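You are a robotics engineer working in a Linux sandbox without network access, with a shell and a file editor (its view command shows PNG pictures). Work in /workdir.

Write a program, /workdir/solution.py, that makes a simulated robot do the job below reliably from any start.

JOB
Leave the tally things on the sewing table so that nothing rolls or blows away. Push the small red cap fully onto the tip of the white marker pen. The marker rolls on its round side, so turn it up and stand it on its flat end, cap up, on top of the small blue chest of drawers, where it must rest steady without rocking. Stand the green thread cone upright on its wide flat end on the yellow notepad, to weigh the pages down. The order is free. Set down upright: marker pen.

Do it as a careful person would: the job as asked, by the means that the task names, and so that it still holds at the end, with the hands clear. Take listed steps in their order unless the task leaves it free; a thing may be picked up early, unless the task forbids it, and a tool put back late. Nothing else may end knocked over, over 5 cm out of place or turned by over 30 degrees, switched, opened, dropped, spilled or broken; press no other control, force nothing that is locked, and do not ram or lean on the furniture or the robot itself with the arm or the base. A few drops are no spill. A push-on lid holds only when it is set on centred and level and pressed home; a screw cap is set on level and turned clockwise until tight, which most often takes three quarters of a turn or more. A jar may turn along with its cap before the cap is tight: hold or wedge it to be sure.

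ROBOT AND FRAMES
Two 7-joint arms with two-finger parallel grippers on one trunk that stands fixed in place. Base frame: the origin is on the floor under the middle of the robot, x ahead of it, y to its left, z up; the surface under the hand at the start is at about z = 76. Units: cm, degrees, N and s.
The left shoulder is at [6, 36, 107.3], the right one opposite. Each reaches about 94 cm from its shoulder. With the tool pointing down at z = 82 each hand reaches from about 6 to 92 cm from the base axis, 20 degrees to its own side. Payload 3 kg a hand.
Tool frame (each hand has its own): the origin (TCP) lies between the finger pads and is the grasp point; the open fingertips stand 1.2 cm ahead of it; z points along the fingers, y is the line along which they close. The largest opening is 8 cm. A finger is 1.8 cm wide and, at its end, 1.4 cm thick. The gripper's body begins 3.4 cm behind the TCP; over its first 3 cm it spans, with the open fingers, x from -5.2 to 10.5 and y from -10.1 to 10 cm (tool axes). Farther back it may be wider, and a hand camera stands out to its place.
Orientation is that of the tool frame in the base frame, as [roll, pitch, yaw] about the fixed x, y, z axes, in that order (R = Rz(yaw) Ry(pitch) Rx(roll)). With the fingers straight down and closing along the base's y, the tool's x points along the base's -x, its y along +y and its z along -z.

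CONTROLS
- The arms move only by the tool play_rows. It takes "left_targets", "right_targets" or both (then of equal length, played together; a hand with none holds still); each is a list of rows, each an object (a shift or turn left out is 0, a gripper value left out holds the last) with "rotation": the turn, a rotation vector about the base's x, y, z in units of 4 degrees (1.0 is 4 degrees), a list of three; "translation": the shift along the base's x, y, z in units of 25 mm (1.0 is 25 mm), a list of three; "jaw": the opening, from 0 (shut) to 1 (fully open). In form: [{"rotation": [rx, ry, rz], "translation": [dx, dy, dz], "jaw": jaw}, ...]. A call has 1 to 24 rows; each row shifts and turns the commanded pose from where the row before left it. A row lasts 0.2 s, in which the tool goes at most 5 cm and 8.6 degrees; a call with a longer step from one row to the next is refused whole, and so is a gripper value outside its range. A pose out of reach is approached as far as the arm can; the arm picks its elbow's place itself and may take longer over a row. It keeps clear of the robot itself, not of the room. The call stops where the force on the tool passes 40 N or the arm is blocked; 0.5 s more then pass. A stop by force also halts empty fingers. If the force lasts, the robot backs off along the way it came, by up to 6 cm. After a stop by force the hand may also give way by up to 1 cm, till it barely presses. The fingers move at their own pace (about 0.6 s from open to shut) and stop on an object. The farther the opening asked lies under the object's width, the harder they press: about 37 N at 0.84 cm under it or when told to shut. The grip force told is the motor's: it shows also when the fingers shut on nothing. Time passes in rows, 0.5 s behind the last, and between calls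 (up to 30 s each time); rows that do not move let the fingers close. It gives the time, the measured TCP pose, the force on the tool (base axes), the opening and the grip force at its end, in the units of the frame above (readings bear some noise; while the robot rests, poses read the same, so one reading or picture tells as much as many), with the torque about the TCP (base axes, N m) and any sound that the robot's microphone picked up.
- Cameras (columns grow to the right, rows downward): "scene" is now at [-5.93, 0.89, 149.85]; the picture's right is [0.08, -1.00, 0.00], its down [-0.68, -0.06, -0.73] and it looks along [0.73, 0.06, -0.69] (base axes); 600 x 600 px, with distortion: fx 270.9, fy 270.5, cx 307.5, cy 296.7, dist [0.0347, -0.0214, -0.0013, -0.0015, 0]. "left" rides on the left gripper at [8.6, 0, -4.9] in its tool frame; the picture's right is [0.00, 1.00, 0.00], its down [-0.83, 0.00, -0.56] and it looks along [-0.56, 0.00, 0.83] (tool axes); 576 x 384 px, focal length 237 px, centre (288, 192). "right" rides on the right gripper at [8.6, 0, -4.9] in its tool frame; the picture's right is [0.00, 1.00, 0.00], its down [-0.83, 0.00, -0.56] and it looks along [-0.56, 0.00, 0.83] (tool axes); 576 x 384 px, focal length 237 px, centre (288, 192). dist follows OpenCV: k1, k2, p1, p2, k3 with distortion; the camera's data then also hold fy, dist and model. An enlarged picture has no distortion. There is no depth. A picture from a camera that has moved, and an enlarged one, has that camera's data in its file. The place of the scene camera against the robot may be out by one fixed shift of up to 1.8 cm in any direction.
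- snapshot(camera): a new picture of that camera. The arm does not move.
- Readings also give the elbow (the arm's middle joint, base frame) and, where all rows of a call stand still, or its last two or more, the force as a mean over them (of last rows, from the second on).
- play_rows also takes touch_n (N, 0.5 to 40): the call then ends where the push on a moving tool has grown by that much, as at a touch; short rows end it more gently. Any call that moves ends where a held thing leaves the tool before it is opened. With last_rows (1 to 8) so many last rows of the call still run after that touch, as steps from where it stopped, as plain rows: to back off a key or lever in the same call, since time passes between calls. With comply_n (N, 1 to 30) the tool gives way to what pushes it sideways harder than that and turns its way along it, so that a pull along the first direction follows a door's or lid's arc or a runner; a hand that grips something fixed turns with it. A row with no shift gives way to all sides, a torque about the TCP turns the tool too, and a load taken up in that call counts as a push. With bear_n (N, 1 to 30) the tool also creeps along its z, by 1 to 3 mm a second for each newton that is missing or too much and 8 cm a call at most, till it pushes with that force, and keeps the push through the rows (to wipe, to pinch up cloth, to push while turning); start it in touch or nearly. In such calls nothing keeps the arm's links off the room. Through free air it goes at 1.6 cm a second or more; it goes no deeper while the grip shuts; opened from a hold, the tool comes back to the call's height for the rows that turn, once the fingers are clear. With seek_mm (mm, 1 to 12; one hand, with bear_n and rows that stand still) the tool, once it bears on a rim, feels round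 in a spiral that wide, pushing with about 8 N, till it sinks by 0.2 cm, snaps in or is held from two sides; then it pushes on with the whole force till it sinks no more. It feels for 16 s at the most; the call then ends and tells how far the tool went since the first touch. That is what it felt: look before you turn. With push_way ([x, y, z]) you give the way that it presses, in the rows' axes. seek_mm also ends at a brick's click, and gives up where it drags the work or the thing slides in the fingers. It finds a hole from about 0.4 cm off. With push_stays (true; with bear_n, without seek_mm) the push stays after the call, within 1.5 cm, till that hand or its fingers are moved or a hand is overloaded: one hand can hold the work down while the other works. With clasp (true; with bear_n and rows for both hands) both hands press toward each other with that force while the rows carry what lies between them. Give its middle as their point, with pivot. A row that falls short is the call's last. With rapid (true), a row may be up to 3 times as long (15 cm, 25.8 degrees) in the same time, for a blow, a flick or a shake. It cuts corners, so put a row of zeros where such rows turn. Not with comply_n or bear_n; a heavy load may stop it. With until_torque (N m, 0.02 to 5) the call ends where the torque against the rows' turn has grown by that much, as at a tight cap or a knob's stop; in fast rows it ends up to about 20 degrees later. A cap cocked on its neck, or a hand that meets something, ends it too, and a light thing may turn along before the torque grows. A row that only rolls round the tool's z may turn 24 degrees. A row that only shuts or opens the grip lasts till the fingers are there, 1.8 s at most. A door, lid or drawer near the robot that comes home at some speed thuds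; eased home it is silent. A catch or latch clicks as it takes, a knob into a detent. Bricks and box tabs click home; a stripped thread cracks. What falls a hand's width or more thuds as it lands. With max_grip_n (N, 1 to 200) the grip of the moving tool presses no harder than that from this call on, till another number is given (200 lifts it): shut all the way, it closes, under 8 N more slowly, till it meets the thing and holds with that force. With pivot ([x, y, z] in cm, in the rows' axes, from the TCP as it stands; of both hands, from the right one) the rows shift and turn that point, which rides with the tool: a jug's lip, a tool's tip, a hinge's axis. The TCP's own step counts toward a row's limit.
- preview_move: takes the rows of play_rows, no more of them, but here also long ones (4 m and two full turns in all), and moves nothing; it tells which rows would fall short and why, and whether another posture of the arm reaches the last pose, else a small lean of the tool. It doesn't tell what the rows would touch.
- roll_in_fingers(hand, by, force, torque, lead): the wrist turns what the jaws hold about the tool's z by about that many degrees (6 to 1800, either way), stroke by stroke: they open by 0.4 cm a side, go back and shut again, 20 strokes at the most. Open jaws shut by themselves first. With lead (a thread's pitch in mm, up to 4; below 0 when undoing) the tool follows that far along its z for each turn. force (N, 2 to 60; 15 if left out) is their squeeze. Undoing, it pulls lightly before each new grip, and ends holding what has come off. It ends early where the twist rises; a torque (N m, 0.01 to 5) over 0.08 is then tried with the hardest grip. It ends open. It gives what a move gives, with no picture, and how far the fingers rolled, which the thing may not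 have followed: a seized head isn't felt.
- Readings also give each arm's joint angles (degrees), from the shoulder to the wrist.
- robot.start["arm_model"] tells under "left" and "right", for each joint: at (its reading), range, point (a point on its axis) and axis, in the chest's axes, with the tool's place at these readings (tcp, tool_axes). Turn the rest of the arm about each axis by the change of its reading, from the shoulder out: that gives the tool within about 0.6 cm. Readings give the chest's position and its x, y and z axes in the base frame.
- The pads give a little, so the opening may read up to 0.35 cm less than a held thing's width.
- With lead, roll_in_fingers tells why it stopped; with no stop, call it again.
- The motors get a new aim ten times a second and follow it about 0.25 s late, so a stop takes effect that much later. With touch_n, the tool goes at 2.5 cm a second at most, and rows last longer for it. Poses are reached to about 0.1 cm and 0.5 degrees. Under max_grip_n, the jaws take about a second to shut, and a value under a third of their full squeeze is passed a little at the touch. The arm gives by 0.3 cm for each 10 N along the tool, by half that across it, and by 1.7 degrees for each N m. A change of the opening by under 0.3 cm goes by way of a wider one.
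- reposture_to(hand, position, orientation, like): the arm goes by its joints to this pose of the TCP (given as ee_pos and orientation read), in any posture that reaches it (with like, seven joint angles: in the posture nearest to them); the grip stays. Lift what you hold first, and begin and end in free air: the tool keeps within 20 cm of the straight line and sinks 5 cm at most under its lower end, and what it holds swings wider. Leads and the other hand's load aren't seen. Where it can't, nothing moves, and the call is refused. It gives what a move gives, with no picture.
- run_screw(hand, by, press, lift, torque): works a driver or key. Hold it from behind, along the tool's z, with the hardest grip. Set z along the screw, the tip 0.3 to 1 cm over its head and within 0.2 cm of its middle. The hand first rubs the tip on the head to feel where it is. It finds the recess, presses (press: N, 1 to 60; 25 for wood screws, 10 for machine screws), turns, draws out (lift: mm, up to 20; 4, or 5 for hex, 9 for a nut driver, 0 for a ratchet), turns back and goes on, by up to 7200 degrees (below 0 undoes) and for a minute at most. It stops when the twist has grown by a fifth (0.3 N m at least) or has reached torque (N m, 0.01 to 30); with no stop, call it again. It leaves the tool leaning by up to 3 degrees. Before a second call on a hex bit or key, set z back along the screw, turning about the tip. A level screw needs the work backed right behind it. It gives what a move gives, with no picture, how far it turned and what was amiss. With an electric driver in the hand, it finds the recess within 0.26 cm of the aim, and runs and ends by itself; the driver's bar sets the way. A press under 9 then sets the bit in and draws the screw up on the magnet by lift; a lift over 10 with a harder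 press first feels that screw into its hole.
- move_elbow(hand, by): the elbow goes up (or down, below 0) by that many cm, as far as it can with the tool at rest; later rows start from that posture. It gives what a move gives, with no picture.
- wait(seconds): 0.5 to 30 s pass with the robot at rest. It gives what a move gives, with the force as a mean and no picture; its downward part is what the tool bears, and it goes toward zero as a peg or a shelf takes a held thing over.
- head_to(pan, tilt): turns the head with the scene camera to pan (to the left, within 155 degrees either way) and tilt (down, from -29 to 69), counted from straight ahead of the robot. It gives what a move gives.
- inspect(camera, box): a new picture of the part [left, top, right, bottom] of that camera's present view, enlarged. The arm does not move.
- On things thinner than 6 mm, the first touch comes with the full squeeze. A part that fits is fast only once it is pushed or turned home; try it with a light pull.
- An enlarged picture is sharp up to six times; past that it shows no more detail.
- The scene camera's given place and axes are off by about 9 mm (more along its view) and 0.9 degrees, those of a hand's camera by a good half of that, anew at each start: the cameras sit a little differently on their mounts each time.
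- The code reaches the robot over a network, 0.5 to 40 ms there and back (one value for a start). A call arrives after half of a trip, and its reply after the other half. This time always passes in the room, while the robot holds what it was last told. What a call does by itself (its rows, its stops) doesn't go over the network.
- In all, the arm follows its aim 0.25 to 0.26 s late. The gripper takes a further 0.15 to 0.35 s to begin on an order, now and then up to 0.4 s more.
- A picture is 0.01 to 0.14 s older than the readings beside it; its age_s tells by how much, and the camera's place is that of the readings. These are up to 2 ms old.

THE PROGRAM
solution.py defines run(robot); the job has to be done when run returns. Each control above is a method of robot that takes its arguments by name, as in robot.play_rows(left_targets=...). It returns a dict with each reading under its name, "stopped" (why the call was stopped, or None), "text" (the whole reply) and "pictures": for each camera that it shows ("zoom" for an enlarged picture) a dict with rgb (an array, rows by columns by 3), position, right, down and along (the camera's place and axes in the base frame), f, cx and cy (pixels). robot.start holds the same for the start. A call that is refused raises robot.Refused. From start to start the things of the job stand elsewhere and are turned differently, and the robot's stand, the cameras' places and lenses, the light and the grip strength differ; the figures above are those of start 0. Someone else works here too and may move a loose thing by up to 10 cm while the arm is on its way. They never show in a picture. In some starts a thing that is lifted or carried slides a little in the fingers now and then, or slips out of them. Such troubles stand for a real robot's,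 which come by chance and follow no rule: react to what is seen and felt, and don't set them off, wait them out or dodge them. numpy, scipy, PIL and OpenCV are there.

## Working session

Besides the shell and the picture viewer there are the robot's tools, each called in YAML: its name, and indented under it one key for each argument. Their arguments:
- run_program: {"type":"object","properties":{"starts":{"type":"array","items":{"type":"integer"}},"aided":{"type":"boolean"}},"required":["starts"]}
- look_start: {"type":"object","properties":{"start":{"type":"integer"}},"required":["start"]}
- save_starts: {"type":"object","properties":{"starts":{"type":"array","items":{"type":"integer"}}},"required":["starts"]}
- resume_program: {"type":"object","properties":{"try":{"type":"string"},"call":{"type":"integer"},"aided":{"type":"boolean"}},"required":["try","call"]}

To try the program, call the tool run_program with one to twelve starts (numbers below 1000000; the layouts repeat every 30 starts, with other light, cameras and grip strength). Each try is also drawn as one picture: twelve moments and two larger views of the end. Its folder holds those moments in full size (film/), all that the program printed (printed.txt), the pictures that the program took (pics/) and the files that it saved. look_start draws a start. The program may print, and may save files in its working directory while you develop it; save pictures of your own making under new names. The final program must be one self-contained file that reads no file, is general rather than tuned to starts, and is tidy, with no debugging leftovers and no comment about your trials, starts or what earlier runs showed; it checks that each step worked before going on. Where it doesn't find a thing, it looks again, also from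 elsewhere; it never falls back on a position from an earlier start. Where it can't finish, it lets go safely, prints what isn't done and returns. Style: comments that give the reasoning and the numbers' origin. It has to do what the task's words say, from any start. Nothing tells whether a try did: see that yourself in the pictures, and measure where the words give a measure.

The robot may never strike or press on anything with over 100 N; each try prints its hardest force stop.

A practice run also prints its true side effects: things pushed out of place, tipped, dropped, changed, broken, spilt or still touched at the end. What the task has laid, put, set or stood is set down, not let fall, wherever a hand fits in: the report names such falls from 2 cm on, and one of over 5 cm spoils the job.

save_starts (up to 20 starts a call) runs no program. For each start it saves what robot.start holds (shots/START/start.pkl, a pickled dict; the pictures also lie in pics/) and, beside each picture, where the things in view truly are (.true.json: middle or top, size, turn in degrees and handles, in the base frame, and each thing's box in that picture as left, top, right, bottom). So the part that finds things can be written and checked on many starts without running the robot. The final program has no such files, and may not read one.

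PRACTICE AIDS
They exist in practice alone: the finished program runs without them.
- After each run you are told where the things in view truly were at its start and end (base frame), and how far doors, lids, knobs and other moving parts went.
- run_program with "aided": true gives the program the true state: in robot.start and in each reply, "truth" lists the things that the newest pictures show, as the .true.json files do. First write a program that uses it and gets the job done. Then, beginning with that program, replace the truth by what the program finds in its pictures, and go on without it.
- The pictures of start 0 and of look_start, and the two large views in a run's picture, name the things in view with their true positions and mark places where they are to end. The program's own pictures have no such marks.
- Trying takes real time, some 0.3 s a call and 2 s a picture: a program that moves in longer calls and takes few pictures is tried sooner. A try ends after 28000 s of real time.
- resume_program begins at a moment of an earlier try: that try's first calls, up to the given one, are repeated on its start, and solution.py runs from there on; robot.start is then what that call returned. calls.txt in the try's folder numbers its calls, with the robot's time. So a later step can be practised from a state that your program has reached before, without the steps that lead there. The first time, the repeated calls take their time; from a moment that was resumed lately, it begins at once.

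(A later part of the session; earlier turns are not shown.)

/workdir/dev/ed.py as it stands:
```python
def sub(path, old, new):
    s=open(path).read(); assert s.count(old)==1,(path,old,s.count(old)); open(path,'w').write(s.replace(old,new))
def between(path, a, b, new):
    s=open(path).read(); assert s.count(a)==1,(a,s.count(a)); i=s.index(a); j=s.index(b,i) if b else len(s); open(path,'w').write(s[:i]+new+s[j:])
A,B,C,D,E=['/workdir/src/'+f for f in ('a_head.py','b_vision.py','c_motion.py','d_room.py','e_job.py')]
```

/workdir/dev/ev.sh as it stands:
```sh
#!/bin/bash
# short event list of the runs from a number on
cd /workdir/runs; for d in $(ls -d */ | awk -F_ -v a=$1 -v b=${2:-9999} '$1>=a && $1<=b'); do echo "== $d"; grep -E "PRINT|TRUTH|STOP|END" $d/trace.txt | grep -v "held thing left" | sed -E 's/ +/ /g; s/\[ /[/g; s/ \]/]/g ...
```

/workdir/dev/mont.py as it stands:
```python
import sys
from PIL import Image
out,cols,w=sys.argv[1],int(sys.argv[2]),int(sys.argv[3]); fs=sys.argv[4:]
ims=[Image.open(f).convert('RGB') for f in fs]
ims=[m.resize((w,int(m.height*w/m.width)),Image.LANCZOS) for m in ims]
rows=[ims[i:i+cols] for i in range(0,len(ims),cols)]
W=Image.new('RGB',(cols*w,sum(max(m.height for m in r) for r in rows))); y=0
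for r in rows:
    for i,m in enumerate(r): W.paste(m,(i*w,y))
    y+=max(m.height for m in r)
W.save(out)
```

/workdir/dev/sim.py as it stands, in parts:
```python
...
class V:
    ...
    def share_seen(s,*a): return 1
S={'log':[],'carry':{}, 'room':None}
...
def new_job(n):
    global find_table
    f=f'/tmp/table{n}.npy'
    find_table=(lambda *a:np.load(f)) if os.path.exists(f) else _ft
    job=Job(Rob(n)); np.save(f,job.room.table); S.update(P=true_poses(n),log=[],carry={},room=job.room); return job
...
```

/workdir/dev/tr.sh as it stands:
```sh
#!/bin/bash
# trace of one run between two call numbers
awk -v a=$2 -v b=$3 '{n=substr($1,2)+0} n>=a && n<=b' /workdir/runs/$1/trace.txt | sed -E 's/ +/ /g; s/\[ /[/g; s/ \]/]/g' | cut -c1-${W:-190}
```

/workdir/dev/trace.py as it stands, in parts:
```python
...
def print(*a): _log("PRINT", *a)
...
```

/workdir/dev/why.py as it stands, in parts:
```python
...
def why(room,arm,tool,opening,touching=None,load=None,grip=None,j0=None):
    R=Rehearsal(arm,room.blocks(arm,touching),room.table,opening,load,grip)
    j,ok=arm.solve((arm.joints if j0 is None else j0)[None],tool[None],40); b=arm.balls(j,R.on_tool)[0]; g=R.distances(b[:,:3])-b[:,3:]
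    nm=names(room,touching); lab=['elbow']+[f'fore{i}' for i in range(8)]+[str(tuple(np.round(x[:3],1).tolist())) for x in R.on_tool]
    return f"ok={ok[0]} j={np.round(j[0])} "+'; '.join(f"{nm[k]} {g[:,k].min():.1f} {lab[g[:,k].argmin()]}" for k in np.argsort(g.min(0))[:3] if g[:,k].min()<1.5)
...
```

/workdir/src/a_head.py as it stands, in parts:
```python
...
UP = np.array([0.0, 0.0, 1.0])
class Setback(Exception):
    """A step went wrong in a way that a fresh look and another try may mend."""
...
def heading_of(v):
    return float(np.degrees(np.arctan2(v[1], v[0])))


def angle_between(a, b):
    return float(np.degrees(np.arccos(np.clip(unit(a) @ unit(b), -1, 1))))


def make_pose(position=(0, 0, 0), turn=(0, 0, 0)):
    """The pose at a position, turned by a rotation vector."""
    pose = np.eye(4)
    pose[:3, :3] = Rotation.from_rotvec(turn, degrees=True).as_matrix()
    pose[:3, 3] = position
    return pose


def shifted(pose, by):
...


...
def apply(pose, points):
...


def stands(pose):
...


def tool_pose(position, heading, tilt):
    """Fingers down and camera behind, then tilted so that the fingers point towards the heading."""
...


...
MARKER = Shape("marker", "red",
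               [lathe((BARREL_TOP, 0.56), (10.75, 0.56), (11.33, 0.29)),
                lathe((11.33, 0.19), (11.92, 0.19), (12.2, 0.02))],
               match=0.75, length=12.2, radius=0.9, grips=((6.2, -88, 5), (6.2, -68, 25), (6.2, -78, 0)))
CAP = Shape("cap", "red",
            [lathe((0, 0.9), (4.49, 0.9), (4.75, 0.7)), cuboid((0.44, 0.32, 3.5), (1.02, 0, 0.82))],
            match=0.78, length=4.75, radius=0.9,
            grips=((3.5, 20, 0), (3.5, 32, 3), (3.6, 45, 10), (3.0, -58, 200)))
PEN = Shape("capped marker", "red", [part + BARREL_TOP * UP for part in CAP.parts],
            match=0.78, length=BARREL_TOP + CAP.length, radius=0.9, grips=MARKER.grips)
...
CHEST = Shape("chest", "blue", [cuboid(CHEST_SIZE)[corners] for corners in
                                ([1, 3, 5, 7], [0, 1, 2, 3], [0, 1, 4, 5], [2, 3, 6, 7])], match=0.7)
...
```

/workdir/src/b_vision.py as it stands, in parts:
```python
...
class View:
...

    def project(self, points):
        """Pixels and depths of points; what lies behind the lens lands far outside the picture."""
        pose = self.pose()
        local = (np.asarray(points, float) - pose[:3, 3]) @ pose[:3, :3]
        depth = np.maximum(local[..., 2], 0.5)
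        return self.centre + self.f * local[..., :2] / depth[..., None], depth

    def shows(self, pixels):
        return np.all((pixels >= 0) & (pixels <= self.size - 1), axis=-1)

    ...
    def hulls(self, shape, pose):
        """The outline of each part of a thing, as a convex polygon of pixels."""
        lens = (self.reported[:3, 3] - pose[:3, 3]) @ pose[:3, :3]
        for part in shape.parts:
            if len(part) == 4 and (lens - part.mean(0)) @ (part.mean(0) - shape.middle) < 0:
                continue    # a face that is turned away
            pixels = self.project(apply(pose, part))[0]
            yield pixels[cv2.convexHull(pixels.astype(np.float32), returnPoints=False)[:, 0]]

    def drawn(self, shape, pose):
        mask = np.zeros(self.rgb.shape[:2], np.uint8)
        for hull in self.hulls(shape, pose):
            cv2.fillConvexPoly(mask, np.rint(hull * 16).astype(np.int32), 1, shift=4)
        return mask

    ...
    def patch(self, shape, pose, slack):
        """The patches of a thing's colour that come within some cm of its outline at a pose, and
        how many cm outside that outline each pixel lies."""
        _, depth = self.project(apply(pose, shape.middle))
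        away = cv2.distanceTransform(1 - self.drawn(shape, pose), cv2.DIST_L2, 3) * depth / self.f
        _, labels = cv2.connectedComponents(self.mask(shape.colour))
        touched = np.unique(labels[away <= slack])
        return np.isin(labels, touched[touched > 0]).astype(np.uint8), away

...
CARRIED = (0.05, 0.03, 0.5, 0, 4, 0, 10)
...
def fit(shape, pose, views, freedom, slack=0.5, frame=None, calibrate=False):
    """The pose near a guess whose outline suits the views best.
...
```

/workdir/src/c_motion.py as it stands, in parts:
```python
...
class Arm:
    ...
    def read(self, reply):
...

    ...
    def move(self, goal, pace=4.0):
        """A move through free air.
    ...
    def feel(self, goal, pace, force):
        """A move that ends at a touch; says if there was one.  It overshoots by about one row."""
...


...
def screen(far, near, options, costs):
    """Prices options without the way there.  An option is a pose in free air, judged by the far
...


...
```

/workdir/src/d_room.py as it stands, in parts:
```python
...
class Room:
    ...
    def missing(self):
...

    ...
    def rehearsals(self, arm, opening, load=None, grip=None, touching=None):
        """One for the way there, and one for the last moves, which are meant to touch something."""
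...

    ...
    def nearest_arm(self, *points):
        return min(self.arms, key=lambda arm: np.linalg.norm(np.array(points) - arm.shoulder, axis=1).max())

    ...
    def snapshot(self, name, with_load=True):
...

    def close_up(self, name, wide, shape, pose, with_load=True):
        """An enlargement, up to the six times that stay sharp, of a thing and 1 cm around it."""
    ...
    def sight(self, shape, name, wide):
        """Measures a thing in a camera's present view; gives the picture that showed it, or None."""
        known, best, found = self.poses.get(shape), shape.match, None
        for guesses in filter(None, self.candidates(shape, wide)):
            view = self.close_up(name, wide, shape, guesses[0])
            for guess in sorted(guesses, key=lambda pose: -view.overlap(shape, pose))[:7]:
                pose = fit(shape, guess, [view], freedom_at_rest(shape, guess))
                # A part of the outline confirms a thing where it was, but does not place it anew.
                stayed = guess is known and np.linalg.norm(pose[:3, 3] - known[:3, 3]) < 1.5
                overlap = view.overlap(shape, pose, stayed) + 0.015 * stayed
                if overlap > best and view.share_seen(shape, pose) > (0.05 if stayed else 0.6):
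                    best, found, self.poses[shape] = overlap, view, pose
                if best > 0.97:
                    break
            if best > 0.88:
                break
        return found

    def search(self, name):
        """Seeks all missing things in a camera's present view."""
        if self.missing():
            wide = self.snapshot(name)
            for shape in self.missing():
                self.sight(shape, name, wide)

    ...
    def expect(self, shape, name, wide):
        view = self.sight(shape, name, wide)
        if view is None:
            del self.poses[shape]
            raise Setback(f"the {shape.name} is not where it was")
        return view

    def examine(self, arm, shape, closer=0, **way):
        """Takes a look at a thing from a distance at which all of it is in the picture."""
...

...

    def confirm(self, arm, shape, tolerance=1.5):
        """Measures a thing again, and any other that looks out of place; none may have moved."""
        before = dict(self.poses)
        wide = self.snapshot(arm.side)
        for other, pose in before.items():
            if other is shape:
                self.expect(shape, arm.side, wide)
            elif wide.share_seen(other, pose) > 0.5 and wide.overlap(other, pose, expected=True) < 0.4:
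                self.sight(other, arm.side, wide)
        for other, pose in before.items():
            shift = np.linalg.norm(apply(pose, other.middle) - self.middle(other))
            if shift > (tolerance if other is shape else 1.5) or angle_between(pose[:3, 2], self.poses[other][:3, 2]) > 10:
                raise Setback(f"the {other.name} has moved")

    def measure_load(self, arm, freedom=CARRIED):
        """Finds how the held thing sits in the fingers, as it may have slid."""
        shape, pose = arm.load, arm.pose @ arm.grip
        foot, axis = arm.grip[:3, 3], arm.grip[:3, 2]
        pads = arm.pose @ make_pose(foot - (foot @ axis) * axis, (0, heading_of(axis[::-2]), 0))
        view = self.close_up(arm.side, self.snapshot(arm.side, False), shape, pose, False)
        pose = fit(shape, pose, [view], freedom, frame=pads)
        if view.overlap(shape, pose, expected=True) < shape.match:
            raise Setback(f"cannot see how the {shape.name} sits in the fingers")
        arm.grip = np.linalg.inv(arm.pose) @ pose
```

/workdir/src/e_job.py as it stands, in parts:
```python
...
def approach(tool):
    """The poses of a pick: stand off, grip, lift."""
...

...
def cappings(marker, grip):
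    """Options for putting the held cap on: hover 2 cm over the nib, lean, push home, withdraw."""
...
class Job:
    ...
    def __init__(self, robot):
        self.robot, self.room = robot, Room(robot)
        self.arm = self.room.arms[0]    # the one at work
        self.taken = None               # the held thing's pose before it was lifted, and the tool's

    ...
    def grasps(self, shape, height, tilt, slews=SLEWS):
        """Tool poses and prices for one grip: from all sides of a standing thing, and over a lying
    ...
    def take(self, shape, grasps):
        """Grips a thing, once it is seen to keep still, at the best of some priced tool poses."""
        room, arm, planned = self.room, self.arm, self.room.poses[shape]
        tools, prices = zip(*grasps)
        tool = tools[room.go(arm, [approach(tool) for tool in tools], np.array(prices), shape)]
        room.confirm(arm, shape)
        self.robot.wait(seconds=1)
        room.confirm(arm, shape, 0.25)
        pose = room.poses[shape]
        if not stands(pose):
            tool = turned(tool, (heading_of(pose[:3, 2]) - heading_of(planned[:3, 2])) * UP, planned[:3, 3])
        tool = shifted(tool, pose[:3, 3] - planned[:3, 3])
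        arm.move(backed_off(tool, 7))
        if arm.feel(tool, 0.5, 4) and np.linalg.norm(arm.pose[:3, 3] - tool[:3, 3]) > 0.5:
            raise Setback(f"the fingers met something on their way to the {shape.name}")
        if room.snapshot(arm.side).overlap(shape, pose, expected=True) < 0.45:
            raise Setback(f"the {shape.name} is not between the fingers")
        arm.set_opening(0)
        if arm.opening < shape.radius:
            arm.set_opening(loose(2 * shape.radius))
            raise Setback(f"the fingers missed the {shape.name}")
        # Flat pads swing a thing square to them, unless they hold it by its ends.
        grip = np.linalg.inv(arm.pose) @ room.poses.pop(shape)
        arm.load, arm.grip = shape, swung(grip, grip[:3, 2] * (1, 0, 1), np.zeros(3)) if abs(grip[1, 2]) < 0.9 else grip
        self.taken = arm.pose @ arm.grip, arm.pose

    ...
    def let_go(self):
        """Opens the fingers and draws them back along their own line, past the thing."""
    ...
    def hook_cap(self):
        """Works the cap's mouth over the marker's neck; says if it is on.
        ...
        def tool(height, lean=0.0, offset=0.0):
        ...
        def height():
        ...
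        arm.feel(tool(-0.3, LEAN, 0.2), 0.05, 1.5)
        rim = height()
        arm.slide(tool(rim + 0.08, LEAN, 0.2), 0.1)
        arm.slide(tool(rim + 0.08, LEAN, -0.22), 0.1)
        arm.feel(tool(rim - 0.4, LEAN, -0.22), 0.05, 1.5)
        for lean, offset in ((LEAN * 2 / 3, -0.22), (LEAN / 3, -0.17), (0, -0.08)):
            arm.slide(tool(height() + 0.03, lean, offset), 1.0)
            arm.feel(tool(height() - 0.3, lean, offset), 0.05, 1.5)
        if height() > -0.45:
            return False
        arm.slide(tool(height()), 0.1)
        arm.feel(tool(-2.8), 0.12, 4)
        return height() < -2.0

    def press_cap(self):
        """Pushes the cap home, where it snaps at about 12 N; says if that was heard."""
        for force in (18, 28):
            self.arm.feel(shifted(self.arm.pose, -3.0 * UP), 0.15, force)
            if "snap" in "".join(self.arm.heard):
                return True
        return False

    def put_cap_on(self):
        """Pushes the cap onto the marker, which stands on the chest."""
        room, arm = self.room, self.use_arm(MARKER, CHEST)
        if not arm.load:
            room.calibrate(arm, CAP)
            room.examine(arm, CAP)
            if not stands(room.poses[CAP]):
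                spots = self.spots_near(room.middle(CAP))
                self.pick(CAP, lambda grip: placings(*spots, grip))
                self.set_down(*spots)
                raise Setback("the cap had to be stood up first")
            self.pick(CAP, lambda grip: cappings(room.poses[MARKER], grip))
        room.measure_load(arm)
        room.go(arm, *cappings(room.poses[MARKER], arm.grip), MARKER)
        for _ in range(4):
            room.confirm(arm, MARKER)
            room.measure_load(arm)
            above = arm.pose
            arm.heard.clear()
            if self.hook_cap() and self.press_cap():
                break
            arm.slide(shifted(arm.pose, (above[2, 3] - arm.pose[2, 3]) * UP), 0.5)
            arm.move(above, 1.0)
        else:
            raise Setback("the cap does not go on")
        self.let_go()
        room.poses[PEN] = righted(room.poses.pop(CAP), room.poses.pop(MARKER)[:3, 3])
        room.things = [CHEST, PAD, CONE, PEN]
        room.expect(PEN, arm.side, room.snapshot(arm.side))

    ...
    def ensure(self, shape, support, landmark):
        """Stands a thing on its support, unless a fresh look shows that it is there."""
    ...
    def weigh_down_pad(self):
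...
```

```bash
cd /workdir; dev/ev.sh 18 | awk '{k=$3" "$4" "$5" "$6" "$7" "$8; if($1=="=="){delete c}; if(c[k]++<3) print}' | head -120
```

```text
== 018_start1/
[24 22s] TRUTH moved green thread cone [55, -27.3, 82] [56.3, -30.6, 82] -87 -89 0 play_rows
[26 22s] TRUTH moved green thread cone [56.5, -30.9, 82] [57.4, -33.2, 82] -89 -91 0 inspect
[27 22s] TRUTH moved green thread cone [57.4, -33.2, 82] [58.4, -35.7, 82] -91 -91 0 inspect
[27 22s] ! the cone has moved
[36 36s] ! the cone has moved
[51 58s] take cone right grip 10 open 5.1
[97 107s] take marker left grip 78 open 1.65
[130 148s] take cap left grip 20 open 2.14
[156 187s] hook False [0.44, -0.16, -0.14, -0.17, -0.19, -0.38]
[157 189s] TRUTH moved marker pen [77, 12.7, 94.3] [77.4, 12.6, 97.7] -94 -93 2 play_rows
[159 189s] ! the marker is not where it was
[163 198s] TRUTH moved marker pen [76.9, 12.4, 97.8] [61.9, 24.4, 104.1] -93 -118 17 play_rows
[170 207s] TRUTH moved marker pen [62.1, 24.2, 104] [68.6, 27.3, 77.5] -113 -141 88 play_rows
[202 286s] ! the marker has moved
[219 309s] take marker left grip 78 open 1.64
[255 351s] take cap left grip 22 open 2.12
[265 368s] ! the pad has moved
[287 396s] hook True [0.39, 0.01, -0.11, -0.19, -0.39, -0.66]
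[301 420s] Done.
[301 420s] END real 491
== 018_start14/
[43 42s] take cone left grip 45 open 5.08
[48 56s] ! the pad is not where it was
[81 244s] ! the pad is not where it was
[104 379s] ! the left arm finds no free way
[106 388s] STOP stopped in row 4 (left hand): the arm was blocked (forearm on something outside); the commanded pose is now the measured one
[107 389s] TRUTH moved green thread cone [30, 70.7, 107.3] [28.4, 68.7, 82.1] -85 -87 3 play_rows
[120 412s] ! the cone is not where it was
[132 425s] ! the left arm finds no free way
[137 431s] ! the left arm finds no free way
[193 510s] ! the cap is not where it was
[233 546s] take marker left grip 78 open 1.68
[268 592s] take cap left grip 58 open 1.69
[276 610s] ! the marker is not where it was
[286 627s] ! the marker is not where it was
[296 645s] ! the marker is not where it was
[334 695s] ! cannot find the marker
[365 741s] ! cannot find the marker
[403 798s] ! cannot find the marker
[495 924s] take cone left grip 45 open 5.05
[530 984s] ! the fingers met something on their way to the cone
[547 1011s] take cone left grip 11 open 5.17
[692 1227s] Not done: the capped marker on the chest
[692 1227s] END real 1204
== 018_start2/
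[34 32s] take cone right grip 28 open 5.29
[75 86s] take marker left grip 78 open 1.63
[112 130s] take cap left grip 20 open 2.08
[137 173s] hook True [0.28, -0.02, -0.1, -0.27, -0.43, -0.7]
[151 199s] Done.
[151 199s] END real 233
== 018_start3/
[19 15s] TRUTH moved green thread cone [59.2, -25.9, 82] [61.7, -20.3, 82] 170 167 0 play_rows
[21 15s] ! the views of the cone disagree
[54 45s] take cone right grip 28 open 4.92
[60 55s] ! the pad is not where it was
[68 60s] ! the pad is not where it was
[76 66s] ! the pad is not where it was
[114 109s] take marker left grip 78 open 1.65
[147 148s] take cap left grip 20 open 2.12
[173 191s] hook True [0.28, -0.16, -0.13, -0.18, -0.25, -0.55]
[187 213s] Done.
[187 213s] END real 269
== 018_start5/
[20 18s] TRUTH moved green thread cone [60, -22.6, 82] [63.4, -28, 82] -90 -97 0 play_rows
[22 18s] TRUTH moved green thread cone [63.4, -28, 82] [64.3, -29.5, 82] -97 -97 0 inspect
[22 18s] ! the views of the cone disagree
[55 48s] take cone right grip 28 open 5
[60 61s] ! the pad is not where it was
[77 98s] lost at [27. -25. 32.] tilt 10
[77 98s] ! the cone slipped out of the fingers
[89 108s] landed [('cone', [13, -26, 3], -149)] chest [19. 13.]
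[103 125s] take cone right grip 80 open 5.1
[110 141s] ! the pad is not where it was
[116 157s] lost at [20. -23. 28.] tilt 92
[116 157s] ! the cone slipped out of the fingers
[123 161s] landed [('cone', [27, -16, 4], 152)] chest [19. 13.]
[136 180s] ! the cone is not between the fingers
[150 205s] ! the cone is not between the fingers
[164 230s] ! the cone is not between the fingers
[280 426s] ! the views of the cap disagree
[311 457s] take marker left grip 88 open 1.65
[317 461s] lost at [10. 31. 5.] tilt 68
[317 461s] ! the marker slipped out of the fingers
[321 468s] landed [('marker', [10, 32, 1], -116)] chest [19. 14.]
[336 485s] take marker left grip 88 open 1.65
[343 500s] ! the left arm was stopped: stopped in row 7 (left hand): the force on the tool changed by as much as was asked; the commanded pose now lie
[345 500s] ! cannot see how the marker sits in the fingers
[347 500s] ! cannot see how the marker sits in the fingers
[362 536s] ! the marker has moved
[379 556s] take marker left grip 68 open 1.64
[398 584s] ! the marker is not where it was
[425 607s] take cap left grip 32 open 2.09
[451 650s] hook True [0.41, 0, -0.16, -0.25, -0.41, -0.67]
[470 677s] ! the fingers met something on their way to the cone
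[489 702s] ! the fingers met something on their way to the cone
[504 729s] ! the fingers met something on their way to the cone
[521 757s] take cone right grip 117 open 5.34
[523 763s] lost at [25. -20. 7.] tilt 97
[523 763s] ! the cone slipped out of the fingers
[527 765s] landed [('cone', [27, -21, 4], 161)] chest [19. 14.]
[541 783s] TRUTH moved green thread cone [78.4, -26, 79.4] [79.3, -25.3, 79.5] 83 97 95 play_rows
[541 783s] take cone right grip 81 open 5.56
[550 800s] ! the pad is not where it was
[562 833s] lost at [19. -22. 16.] tilt 62
[567 837s] landed [('cone', [18, -19, 3], 131)] chest [19. 14.]
[646 952s] take cone right grip 136 open 6.25
[653 968s] ! the cone lay awkwardly and had to be moved first
[668 986s] take cone right grip 80 open 5.39
[672 992s] lost at [13. -27. 9.] tilt 78
[677 998s] landed [('cone', [10, -30, 3], 106)] chest [19. 14.]
[691 1012s] take cone right grip 80 open 5.4
[695 1018s] lost at [14. -28. 7.] tilt 79
[700 1024s] landed [('cone', [13, -29, 3], 103)] chest [19. 14.]
[722 1074s] lost at [20. -18. 23.] tilt 74
[726 1074s] landed [('cone', [26, -14, 4], 114)] chest [19. 14.]
[732 1085s] Not done: the cone on the notepad
[732 1085s] END real 1066
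== 018_start6/
```

```bash
cd /workdir && ls runs/018_start6 runs/018_start5/pics | head -12; tail -3 runs/018_start6/trace.txt; cat > dev/pic.py <<'E'
# picture file for a call number (snapshot/inspect calls), by counting
import sys,glob,os
def pics(run):
    calls=[l.split() for l in open(f'/workdir/runs/{run}/calls.txt')]
    fs=sorted(f for f in glob.glob(f'/workdir/runs/{run}/pics/*.png') if not os.path.basename(f).startswith('000'))
    fs.sort(key=lambda f:int(os.path.basename(f).split('_')[0]))
    want=[int(c[0]) for c in calls if c[3] in('snapshot','inspect','head_to')]
    return dict(zip(want,fs)),len(want),len(fs)
if __name__=='__main__':
    out=[]
    for a in sys.argv[1:]:
        run,ns=a.split(':'); m,nw,nf=pics(run)
        if nw!=nf: print('count differs',run,nw,nf,file=sys.stderr)
        out+=[m[max(k for k in m if k<=int(n))] for n in ns.split(',')]
    print(' '.join(out))
E
python3 dev/mont.py pics/m.png 3 480 $(python3 dev/pic.py 018_start3:60,68,76 018_start5:60,110 018_start14:48); dev/tr.sh 018_start3 57 70
```

```text
runs/018_start5/pics:
000_left.json
000_left.png
000_right.json
000_right.png
000_scene.json
000_scene.png
001_left.json
001_left.png
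002_zoom.json
002_zoom.png
003_zoom.json
[246 298s] go left [ 32.08  40.11 110.12] z[ 0.18 -0.01 -0.98] h180 [ 31. -76. -31. 164. -34.  80.  22.] 1.9s
[246 298s] PRINT Done.
[246 298s] END real 359
[57 47s] load cone [4.33 0.15 7.63] z[-0.49 0. -0.87] h-103 tilt 1.4 open 4.92 iou 0.95 | err [-0.2 -0.01 0.39] true tilt 0 yaw 167.0
[58 55s] go right [79.19 -19.6 88.4] z[0.25 0.42 -0.87] h-120 [151. -54. -133. 93. -23. 30. -44.] 6.1s
[60 55s] sight chest right None
[60 55s] sight pad right None
[60 55s] PRINT Trying again: the pad is not where it was
[62 55s] sight pad left [78.26 -21. 76.] z[0. 0. 1.] h13 iou 0.81 seen 0.90 | err [-0.24 -2.6 0.] true tilt 0 yaw 13.0
[63 55s] load cone [4.35 0.13 7.55] z[-0.5 0. -0.87] h-103 tilt 0.7 open 4.92 iou 0.95 | err [-0.14 0.01 0.39] true tilt 1 yaw 174.0
[64 60s] go right [78.36 -20.96 88.62] z[0.24 0.43 -0.87] h-120 [148. -54. -131. 96. -22. 29. -45.] 2.2s
[66 60s] sight chest right None
[68 60s] sight cap right None
[68 60s] sight marker right None
[68 60s] sight pad right None
[68 60s] PRINT Trying again: the pad is not where it was
[70 60s] sight pad left [78.27 -21.13 76.] z[0. 0. 1.] h13 iou 0.81 seen 0.90 | err [-0.23 -2.73 0.] true tilt 0 yaw 13.0count differs 018_start14 302 299
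```

View /workdir/pics/m.png

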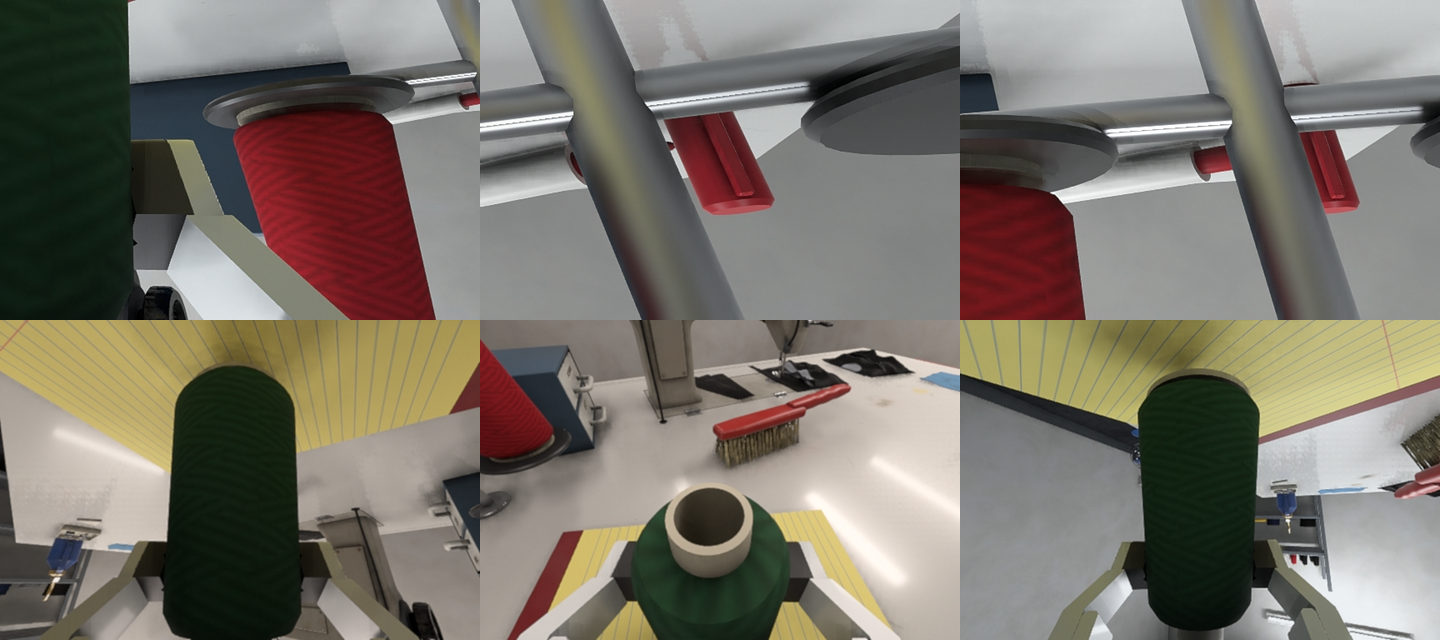

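```bash
cd /workdir && grep -E "PRINT|TRUTH|STOP" runs/018_start6/trace.txt | cut -c1-130; W=150 dev/tr.sh 018_start5 103 116 | grep -v sight; W=150 dev/tr.sh 018_start5 668 696 | grep -v sight;  W=170 dev/tr.sh 018_start5 336 400 | grep -v "None\|go "; W=170 dev/tr.sh 018_start1 130 158
```

```text
[34 31s] PRINT take cone right grip 10 open 4.95
[38 36s] PRINT Trying again: the right arm was stopped: stopped in row 3 (right hand): the force on the tool changed by as much as
[40 39s] PRINT lost at [ 12. -27.  13.] tilt 6
[40 39s] PRINT Trying again: the cone slipped out of the fingers
[45 43s] PRINT landed [('cone', [11.0, -27.0, 6.0], 'up')] chest [27. 15.]
[50 51s] TRUTH moved green thread cone [67.6, -32.3, 82.0] [67.0, -26.2, 82.0] -155.0 -153.0 0 play_rows
[52 51s] TRUTH moved green thread cone [67.0, -26.0, 82.0] [66.8, -24.2, 82.0] -153.0 -153.0 0 inspect
[53 51s] TRUTH moved green thread cone [66.8, -24.2, 82.0] [66.7, -23.1, 82.0] -153.0 -153.0 0 inspect
[54 51s] PRINT Trying again: the cap has moved
[65 63s] PRINT Trying again: the chest has moved
[80 83s] PRINT take cone right grip 10 open 4.94
[89 98s] PRINT Trying again: the right arm was stopped: stopped in row 3 (right hand): the force on the tool changed by as much as
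[131 138s] PRINT take marker left grip 78 open 1.64
[165 181s] PRINT take cap left grip 20 open 2.1
[188 217s] PRINT hook False [0.48, -0.06, -0.11, -0.08, -0.24, -0.36]
[189 219s] TRUTH moved marker pen [83.0, 9.9, 94.3] [83.1, 9.9, 97.4] -90.0 -90.0 1 play_rows
[192 220s] PRINT Trying again: the marker is not where it was
[199 232s] TRUTH moved marker pen [82.9, 9.9, 97.6] [80.5, 11.1, 94.3] -92.0 -98.0 0 play_rows
[232 275s] PRINT hook True [0.38, -0.04, -0.17, -0.23, -0.4, -0.63]
[246 298s] PRINT Done.
[103 125s] PRINT take cone right grip 80 open 5.1
[104 125s] load cone [-7.94 0.11 1.41] z[0.99 0. -0.17] h21 tilt 96.0 open 5.1 iou 0.92 | err [-0.06 0.14 0.04] true tilt 95 yaw -57.0
[106 127s] load cone [-7.93 0.12 1.5] z[0.98 0. -0.18] h22 tilt 95.3 open 5.1 iou 0.92 | err [-0.03 0.15 0.11] true tilt 95 yaw -57.0
[109 141s] go right [86.69 -32.9 87.97] z[0.42 0.89 -0.18] h66 [136. -83. -117. 70. 26. 44. 68.] 13.7s
[110 141s] PRINT Trying again: the pad is not where it was
[116 157s] PRINT lost at [20. -23. 28.] tilt 92
[116 157s] heard: thud
[116 157s] STOP stopped in row 7 (right hand): the held thing left the tool; the commanded pose is now the measured one
[116 157s] PRINT Trying again: the cone slipped out of the fingers
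[668 986s] PRINT take cone right grip 80 open 5.39
[669 986s] load cone [-7.98 0.32 1.35] z[0.98 -0. -0.18] h-34 tilt 96.0 open 5.39 iou 0.90 | err [0.27 0.55 0.15] true tilt 95 yaw 53.0
[671 988s] load cone [-7.91 0.31 1.71] z[0.98 -0. -0.22] h-25 tilt 93.6 open 5.39 iou 0.92 | err [0.33 0.49 0.07] true tilt 95 yaw 53.0
[672 992s] PRINT lost at [13. -27. 9.] tilt 78
[672 992s] STOP stopped in row 8 (right hand): the held thing left the tool; the commanded pose is now the measured one
[672 992s] PRINT Trying again: the cone slipped out of the fingers
[673 996s] feel 8 False [64.93 -32.12 93.13] goal [64.93 -32.16 93.]
[677 998s] PRINT landed [('cone', [10.0, -30.0, 3.0], 106)] chest [19. 14.]
[678 999s] go left [32. 40.02 109.97] z[0.18 -0. -0.98] h-180 [13. -68. -19. 165. -19. 72. 9.] 0.7s
[678 999s] mount [0.27 0.51 1.16 -0.2 -0.14 -0.19]
[679 1001s] go right [77.75 -33.35 110.01] z[0.26 0.01 -0.97] h-178 [-13. 22. 18. 90. -9. 54. 4.] 1.4s
[682 1005s] go right [59.79 -31.37 86.26] z[0.13 -0.25 -0.96] h116 [3. 17. 3. 132. -34. 30. 100.] 2.0s
[689 1011s] feel 4 False [60.86 -33.46 78.57] goal [60.78 -33.39 78.56]
[691 1012s] PRINT take cone right grip 80 open 5.4
[692 1012s] load cone [-7.81 0.26 1.26] z[0.98 0. -0.17] h58 tilt 96.1 open 5.4 iou 0.90 | err [0.42 0.28 0.16] true tilt 95 yaw -167.0
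[694 1014s] load cone [-7.73 0.26 1.63] z[0.98 -0. -0.22] h46 tilt 93.6 open 5.4 iou 0.91 | err [0.41 0.25 0.07] true tilt 95 yaw -167.0
[695 1018s] PRINT lost at [14. -28. 7.] tilt 79
[695 1018s] STOP stopped in row 6 (right hand): the held thing left the tool; the commanded pose is now the measured one
[695 1018s] PRINT Trying again: the cone slipped out of the fingers
[696 1023s] feel 8 False [65.56 -33.36 93.1] goal [65.54 -33.37 93.]
[336 485s] PRINT take marker left grip 88 open 1.65
[338 485s] load marker [-6.26 0.13 0.82] z[1. 0. -0.03] h83 tilt 90.0 open 1.65 iou 0.97 | err [-0.1 0.06 -0.01] true tilt 90 yaw 153.0
[341 487s] load marker [-6.25 0.14 0.71] z[1. 0. -0.02] h86 tilt 90.9 open 1.65 iou 0.96 | err [-0.17 0.01 0.08] true tilt 90 yaw 153.0
[343 500s] PRINT Trying again: the left arm was stopped: stopped in row 7 (left hand): the force on the tool changed by as much as was asked; the commanded pose now lies 
[345 500s] PRINT Trying again: cannot see how the marker sits in the fingers
[347 500s] PRINT Trying again: cannot see how the marker sits in the fingers
[350 520s] feel 2 True [60.98 24.41 77.6] goal [61. 24.38 76.]
[353 527s] feel 8 False [62.03 25.07 92.98] goal [62.05 25.13 93.]
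[355 529s] mount [0.46 -0.09 -0.85 -0.51 -0.07 -0.]
[358 531s] sight chest left [70.48 7.98 76.] z[0. 0. 1.] h-1 iou 0.96 seen 1.01 | err [-0.02 -0.02 0.] true tilt 0 yaw -1.0
[362 536s] sight marker left [67.49 17.88 76.9] z[-0.75 0.67 0.] h138 iou 0.98 seen 0.98 | err [-0.06 0.03 0.] true tilt 90 yaw 49.0
[362 536s] PRINT Trying again: the marker has moved
[363 540s] feel 8 False [60.11 25.61 92.93] goal [60.15 25.39 93.]
[365 542s] mount [0.46 -0.09 -0.85 -0.51 -0.07 -0.]
[368 544s] sight chest left [70.5 8.01 76.] z[0. 0. 1.] h-1 iou 0.96 seen 1.01 | err [0. 0.01 0.] true tilt 0 yaw -1.0
[372 548s] sight marker left [67.49 17.89 76.9] z[-0.75 0.67 0.] h138 iou 0.98 seen 0.97 | err [-0.06 0.04 0.] true tilt 90 yaw 49.0
[375 550s] sight marker left [67.47 17.88 76.9] z[-0.75 0.67 0.] h138 iou 0.98 seen 0.97 | err [-0.08 0.04 0.] true tilt 90 yaw 49.0
[377 554s] feel 4 True [62.82 22.03 77.47] goal [62.84 22. 77.55]
[379 556s] PRINT take marker left grip 68 open 1.64
[381 556s] load marker [-5.53 -0.03 2.86] z[0.93 0. -0.38] h5 tilt 90.0 open 1.64 iou 0.95 | err [-0.12 0.11 0.01] true tilt 90 yaw 49.0
[384 558s] load marker [-5.49 -0.03 2.89] z[0.92 0. -0.38] h8 tilt 89.7 open 1.64 iou 0.98 | err [-0.2 0.08 -0.02] true tilt 90 yaw 49.0
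[387 576s] sight chest left [70.5 8.05 76.] z[0. 0. 1.] h-1 iou 0.92 seen 0.22 | err [0. 0.05 0.] true tilt 0 yaw -1.0
[389 576s] load marker [-5.55 0.12 2.93] z[0.93 0. -0.38] h-8 tilt 0.3 open 1.64 iou 0.96 | err [-0.09 0.01 0.13] true tilt 0 yaw -117.0
[392 577s] load marker [-5.49 0.07 2.95] z[0.92 0. -0.38] h-6 tilt 0.2 open 1.64 iou 0.96 | err [-0.06 0. 0.12] true tilt 0 yaw -117.0
[394 580s] feel 2 True [71.75 8.42 94.57] goal [71.75 8.52 93.17]
[398 584s] PRINT Trying again: the marker is not where it was
[399 587s] feel 8 False [71.24 15.82 102.58] goal [71.18 15.89 102.59]
[130 148s] PRINT take cap left grip 20 open 2.14
[132 148s] load cap [1.48 0.17 3.43] z[-0.34 0. -0.94] h-94 tilt 0.2 open 2.14 iou 0.98 | err [0.16 0.17 -0.1] true tilt 0 yaw -180.0
[135 150s] load cap [1.5 0.17 3.37] z[-0.37 0. -0.93] h-95 tilt 1.4 open 2.14 iou 0.98 | err [0.14 0.18 -0.07] true tilt 0 yaw -180.0
[137 165s] go left [77.13 12.26 106.11] z[0.36 -0.04 -0.93] h175 [25. 26. -7. 90. -3. 43. 16.] 16.9s
[138 165s] sight pad left None
[140 165s] sight cone left None
[141 165s] sight marker left [77.06 12.65 88.2] z[0. -0. 1.] h-3 iou 0.95 seen 0.98 | err [0.06 0.05 0.] true tilt 0 yaw -95.0
[143 165s] load cap [1.59 0.16 3.34] z[-0.39 0. -0.92] h-95 tilt 1.4 open 2.14 iou 0.98 | err [0.15 0.14 -0.] true tilt 2 yaw 174.0
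[156 187s] PRINT hook False [0.44, -0.16, -0.14, -0.17, -0.19, -0.38]
[157 189s] TRUTH moved marker pen [77.0, 12.7, 94.3] [77.4, 12.6, 97.7] -94.0 -93.0 2 play_rows
```

```bash
cd /workdir && python3 dev/mont.py pics/m.png 3 480 $(python3 dev/pic.py 018_start5:130,136,344,397,398,466); W=170 dev/tr.sh 018_start5 126 136;  W=170 dev/tr.sh 018_start5 463 470
```

```text
[127 166s] sight pad right [86.87 -33.01 76.] z[0. 0. 1.] h71 iou 0.93 seen 0.82 | err [1.17 -0.31 0.] true tilt 0 yaw 71.0
[128 172s] go right [79.86 -22. 87.51] z[-0.09 0.05 -0.99] h-27 [157. -73. -116. 61. -57. 80. -122.] 4.3s
[130 172s] sight cone right [84.51 -24.61 80.2] z[-0.88 0.46 -0.1] h-28 iou 0.79 seen 1.01 | err [0.02 0.05 0.17] true tilt 95 yaw 75.0
[133 174s] sight cone right [84.51 -24.59 80.2] z[-0.88 0.46 -0.1] h-28 iou 0.79 seen 1.01 | err [0.02 0.07 0.17] true tilt 95 yaw 75.0
[135 180s] feel 4 False [79.03 -21.93 79.54] goal [79.22 -21.83 79.57]
[136 180s] PRINT Trying again: the cone is not between the fingers
[464 669s] sight cone right [84.5 -24.65 80.2] z[-0.88 0.46 -0.1] h-28 iou 0.72 seen 1.01 | err [0.02 0.03 0.17] true tilt 95 yaw 75.0
[468 672s] sight cone right [84.51 -24.66 80.2] z[-0.88 0.46 -0.1] h-28 iou 0.72 seen 1.01 | err [0.03 0.03 0.17] true tilt 95 yaw 75.0
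[470 677s] feel 4 True [79.91 -22.75 82.45] goal [79.23 -21.87 79.57]
[470 677s] PRINT Trying again: the fingers met something on their way to the cone
```

View /workdir/pics/m.png

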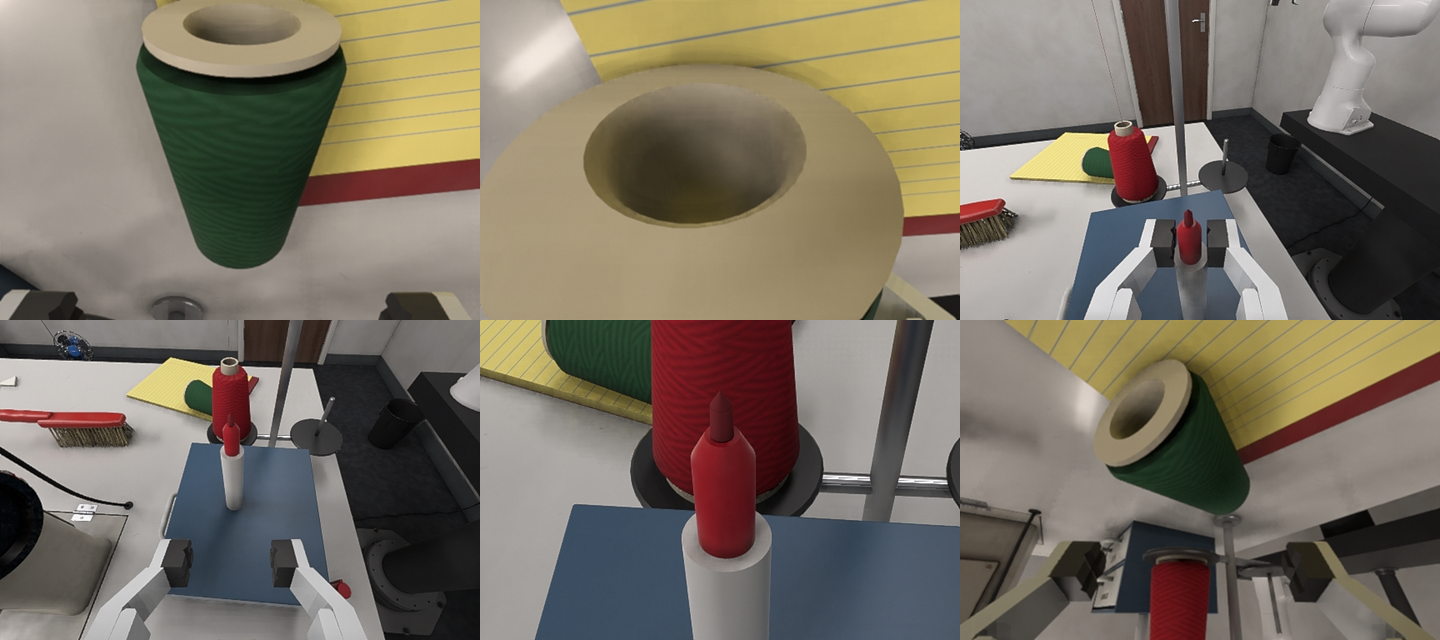

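```bash
cd /workdir && python3 - <<'X'
exec(open('dev/ed.py').read())
between(B,'    def project(self','    def shows(','''    def project(self, points):
        """Pixels and depths of points; what lies behind the lens lands far outside the picture."""
        pose = self.pose()
        local = (np.asarray(points, float) - pose[:3, 3]) @ pose[:3, :3]
        depth = np.maximum(local[..., 2], 0.5)
        return self.centre + self.f * local[..., :2] / depth[..., None], depth

''')
between(B,'''        lens = (self.reported''','''    def drawn(''','''        lens, along = self.reported[:3, 3], self.reported[:3, 2]
        for part in shape.parts:
            points = apply(pose, part)
            middle = points.mean(0)
            if len(part) == 4 and (lens - middle) @ (middle - apply(pose, shape.middle)) < 0:
                continue    # a face that is turned away
            # What reaches behind the lens is cut off 1.5 cm before it.
            depths = (points - lens) @ along - 1.5
            ahead, behind = depths > 0, depths <= 0
            shares = depths[ahead, None] / (depths[ahead, None] - depths[behind])
            cuts = points[ahead, None] + shares[..., None] * (points[behind] - points[ahead, None])
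            if ahead.any():
                pixels = self.project(np.vstack([points[ahead], cuts.reshape(-1, 3)]))[0]
                yield pixels[cv2.convexHull(pixels.astype(np.float32), returnPoints=False)[:, 0]]

''')
sub(B,'''        _, depth = self.project(apply(pose, shape.middle))
        away = cv2.distanceTransform(1 - self.drawn(shape, pose), cv2.DIST_L2, 3) * depth / self.f
''','''        distance = np.linalg.norm(apply(pose, shape.middle) - self.reported[:3, 3])
        away = cv2.distanceTransform(1 - self.drawn(shape, pose), cv2.DIST_L2, 3) * (distance / self.f)
''')
sub(D,"if overlap > best and view.share_seen(shape, pose) > (0.05 if stayed else 0.6):","if overlap > best and (stayed or view.share_seen(shape, pose) > 0.6):")
sub(D,'''            if self.missing():
                arm = self.nearest_arm(point)
''','''            if self.missing():
                arm = self.nearest_arm(point)
''')
sub(D,'''        return min(self.arms, key=lambda arm: np.linalg.norm(np.array(points) - arm.shoulder, axis=1).max())''',
'''        """The empty-handed arm with the shortest reach to some points."""
        return min((arm for arm in self.arms if not arm.load),
                   key=lambda arm: np.linalg.norm(np.array(points) - arm.shoulder, axis=1).max())''')
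sub(D,'''        view = self.sight(shape, name, wide)
        if view is None:
            del self.poses[shape]
''','''        view = self.sight(shape, name, wide)
        if view is None:
            if shape.radius:    # the chest and the pad cannot have gone far, and stay obstacles
                del self.poses[shape]
''')
between(D,'    def confirm(',None,'''    def confirm(self, arm, shape, tolerance=1.5):
        """Measures a thing again, and any small one near the hand that looks out of place."""
        before = dict(self.poses)
        wide = self.snapshot(arm.side)
        self.expect(shape, arm.side, wide)
        for other, pose in before.items():
            near = other is not shape and other.radius and np.linalg.norm(pose[:3, 3] - arm.pose[:3, 3]) < 22
            if near and wide.share_seen(other, pose) > 0.7 and wide.overlap(other, pose, expected=True) < 0.4:
                self.sight(other, arm.side, wide)
            shift = np.linalg.norm(apply(pose, other.middle) - self.middle(other))
            if shift > (tolerance if other is shape else 1.5) or angle_between(pose[:3, 2], self.poses[other][:3, 2]) > 10:
                raise Setback(f"the {other.name} has moved")

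    def measure_load(self, arm, freedom=CARRIED):
        """Finds how the held thing sits in the fingers; if not as it did, tries slides and swivels."""
        shape, pose = arm.load, arm.pose @ arm.grip
        foot, axis = arm.grip[:3, 3], arm.grip[:3, 2]
        pads = arm.pose @ make_pose(foot - (foot @ axis) * axis, (0, heading_of(axis[::-2]), 0))
        wide = self.snapshot(arm.side, False)
        slid = [pads @ make_pose(turn=(0, swivel, 0)) @ make_pose(slide * UP) @ np.linalg.inv(pads) @ pose
                for slide in np.arange(-3, 2.1, 0.5) for swivel in range(-40, 41, 8)]
        best, found = shape.match, None
        for attempt in range(3):
            if attempt == 1:
                slid.sort(key=lambda guess: wide.overlap(shape, guess, expected=True))
            guess = slid.pop() if attempt else pose
            view = self.close_up(arm.side, wide, shape, guess, False)
            guess = fit(shape, guess, [view], freedom, frame=pads)
            overlap = view.overlap(shape, guess, expected=True) - 0.03 * (attempt > 0)
            if overlap > best:
                best, found = overlap, guess
            if best > 0.87:
                break
        if found is None:
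            raise Setback(f"cannot see how the {shape.name} sits in the fingers")
        arm.grip = np.linalg.inv(arm.pose) @ found
''')
sub(E,'''        if room.snapshot(arm.side).overlap(shape, pose, expected=True) < 0.45:
''','''        if stands(pose) and room.snapshot(arm.side).overlap(shape, pose, expected=True) < 0.45:
''')
sub(E,'''        if height() > -0.45:
            return False
        arm.slide(tool(height()), 0.1)
        arm.feel(tool(-2.8), 0.12, 4)
        return height() < -2.0
''','''        arm.slide(tool(height()), 0.1)
        return arm.feel(tool(-3.0), 0.12, 4) and height() < -0.3
''')
between(E,'    def press_cap(','    def put_cap_on','''    def press_cap(self):
        """Pushes the cap home, where it snaps at about 12 N; says if that was heard."""
        for force in (18, 28, 32):
            self.arm.feel(shifted(self.arm.pose, -3.0 * UP), 0.15, force)
            if "snap" in "".join(self.arm.heard):
                return True
            self.arm.slide(shifted(self.arm.pose, 0.03 * force * UP), 0.3)    # the arm gives 0.03 cm a newton
        return False

''')
between(E,'''            arm.heard.clear()''','''        room.poses[PEN] =''','''            arm.heard.clear()
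            if self.hook_cap():
                break
            arm.slide(shifted(arm.pose, (above[2, 3] - arm.pose[2, 3]) * UP), 0.5)
            arm.move(above, 1.0)
        else:
            raise Setback("the cap does not go on")
        self.cap_home = self.press_cap()
        self.let_go()
''')
sub(E,'''        self.taken = None ''','''        self.cap_home = False
        self.taken = None ''')
X
cat > /tmp/w.py <<'E'
exec(open('dev/why.py').read().split("if __name__=='__main__':\n  ims")[0])
job=new_job(14); room=job.room
job.weigh_down_pad(); job.ensure(MARKER,CHEST,CAP); arm=job.arm; print(S['log'],room.poses[MARKER][:3,3],arm.joints)
room.examine(arm,CAP); print(arm.joints)
for h,t,_ in CAP.grips:
    grip=np.linalg.inv(tool_pose(h*UP,0,t))
    g=list(job.grasps(CAP,h,t))
    pr=screen(*room.rehearsals(arm,4.4,touching=CAP),np.array([approach(x) for x,_ in g]),np.zeros(len(g)))
    o,c=cappings(room.poses[MARKER],grip)
    print(t,'pick',np.round(pr)); print('  onward',screen(*room.rehearsals(arm,4.4,CAP,grip,MARKER),o,c).round())
    if t in(20,45):
        for k in range(0,24,3): print('    ',round(heading_of(-o[k,0][:3,0])),why(room,arm,o[k,0],4.4,MARKER))
E
python3 /tmp/w.py 2>&1 | sed -E 's/ +/ /g'
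```

```text
['cone@10', 'mark@78'] [37.9 60.9 88.2] [-84.6 4.3 5.2 148.1 67.2 87.8 26.1]
[-68.1 -41.8 19.7 172.2 17.3 49.2 -12.4]
20 pick [inf inf inf inf inf inf inf inf inf inf inf inf inf inf inf inf inf inf inf inf inf inf inf inf]
 onward [26. 38. 61. inf inf inf inf inf inf inf inf inf inf inf inf inf 59. 34. 31. 30. 28. 27. 26. 24.]
 0 ok=True j=[-47. -32. 5. 156. 24. 43. -58.] 
 45 ok=True j=[-62. -37. 27. 159. 22. 37. -8.] cross -0.9 fore5
 90 ok=True j=[-79. -42. 46. 154. 19. 47. 40.] cross -3.0 fore5; pole 1.5 (0.0, 0.0, -25.0)
 135 ok=True j=[-96. -44. 60. 143. 19. 64. 82.] cross -4.4 fore5; pole -2.8 fore5
 180 ok=True j=[-111. -43. 67. 133. 23. 82. 119.] pole -7.1 fore5; cross -6.6 fore5
 -135 ok=False j=[-149. -99. 59. 122. 62. 135. 119.] pole -5.5 fore1; cross -4.6 fore1
 -90 ok=True j=[ -33. -16. -11. 136. 12. 74. -138.] 
 -45 ok=True j=[ -38. -24. -7. 146. 20. 59. -100.] 
32 pick [inf inf inf inf inf inf inf inf inf inf inf inf inf inf inf inf inf inf inf inf inf inf inf inf]
 onward [33. inf inf inf inf inf inf inf inf inf inf inf inf inf inf inf 43. 33. 31. 30. 29. 28. 27. 26.]
45 pick [inf inf inf inf inf inf inf inf inf inf inf inf inf inf inf inf inf inf inf inf inf inf inf inf]
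 onward [46. inf inf inf inf inf inf inf inf inf inf inf inf inf inf inf 66. 46. 33. 31. 30. 29. 28. 29.]
 0 ok=True j=[-22. -38. -20. 165. 46. 22. -81.] 
 45 ok=True j=[-49. -37. 24. 172. 37. -1. -16.] 
 90 ok=True j=[-84. -58. 63. 163. 20. 29. 48.] cross -4.8 (0.0, 0.0, -25.0); pole -2.2 (0.0, -7.0, -14.0)
 135 ok=True j=[-103. -60. 74. 141. 13. 66. 85.] pole -5.0 (0.0, 0.0, -20.0); cross -4.3 (0.0, 0.0, -25.0)
 180 ok=True j=[-127. -53. 83. 120. 14. 98. 117.] cross -6.5 fore1; pole -5.7 fore1
 -135 ok=True j=[-155. -90. 70. 105. 43. 141. 119.] pole -5.9 fore2; cross -2.9 fore1
 -90 ok=True j=[ -28. -3. -23. 125. 26. 95. -147.] 
 -45 ok=True j=[ -25. -22. -29. 146. 38. 65. -116.] 
-58 pick [inf inf inf inf inf inf inf inf inf inf inf inf inf 28. 25. 41. inf inf inf inf inf inf inf inf]
 onward [inf inf inf inf inf 45. 32. 24. 24. 24. 25. 26. 37. inf inf inf inf inf inf inf inf inf inf inf]
```

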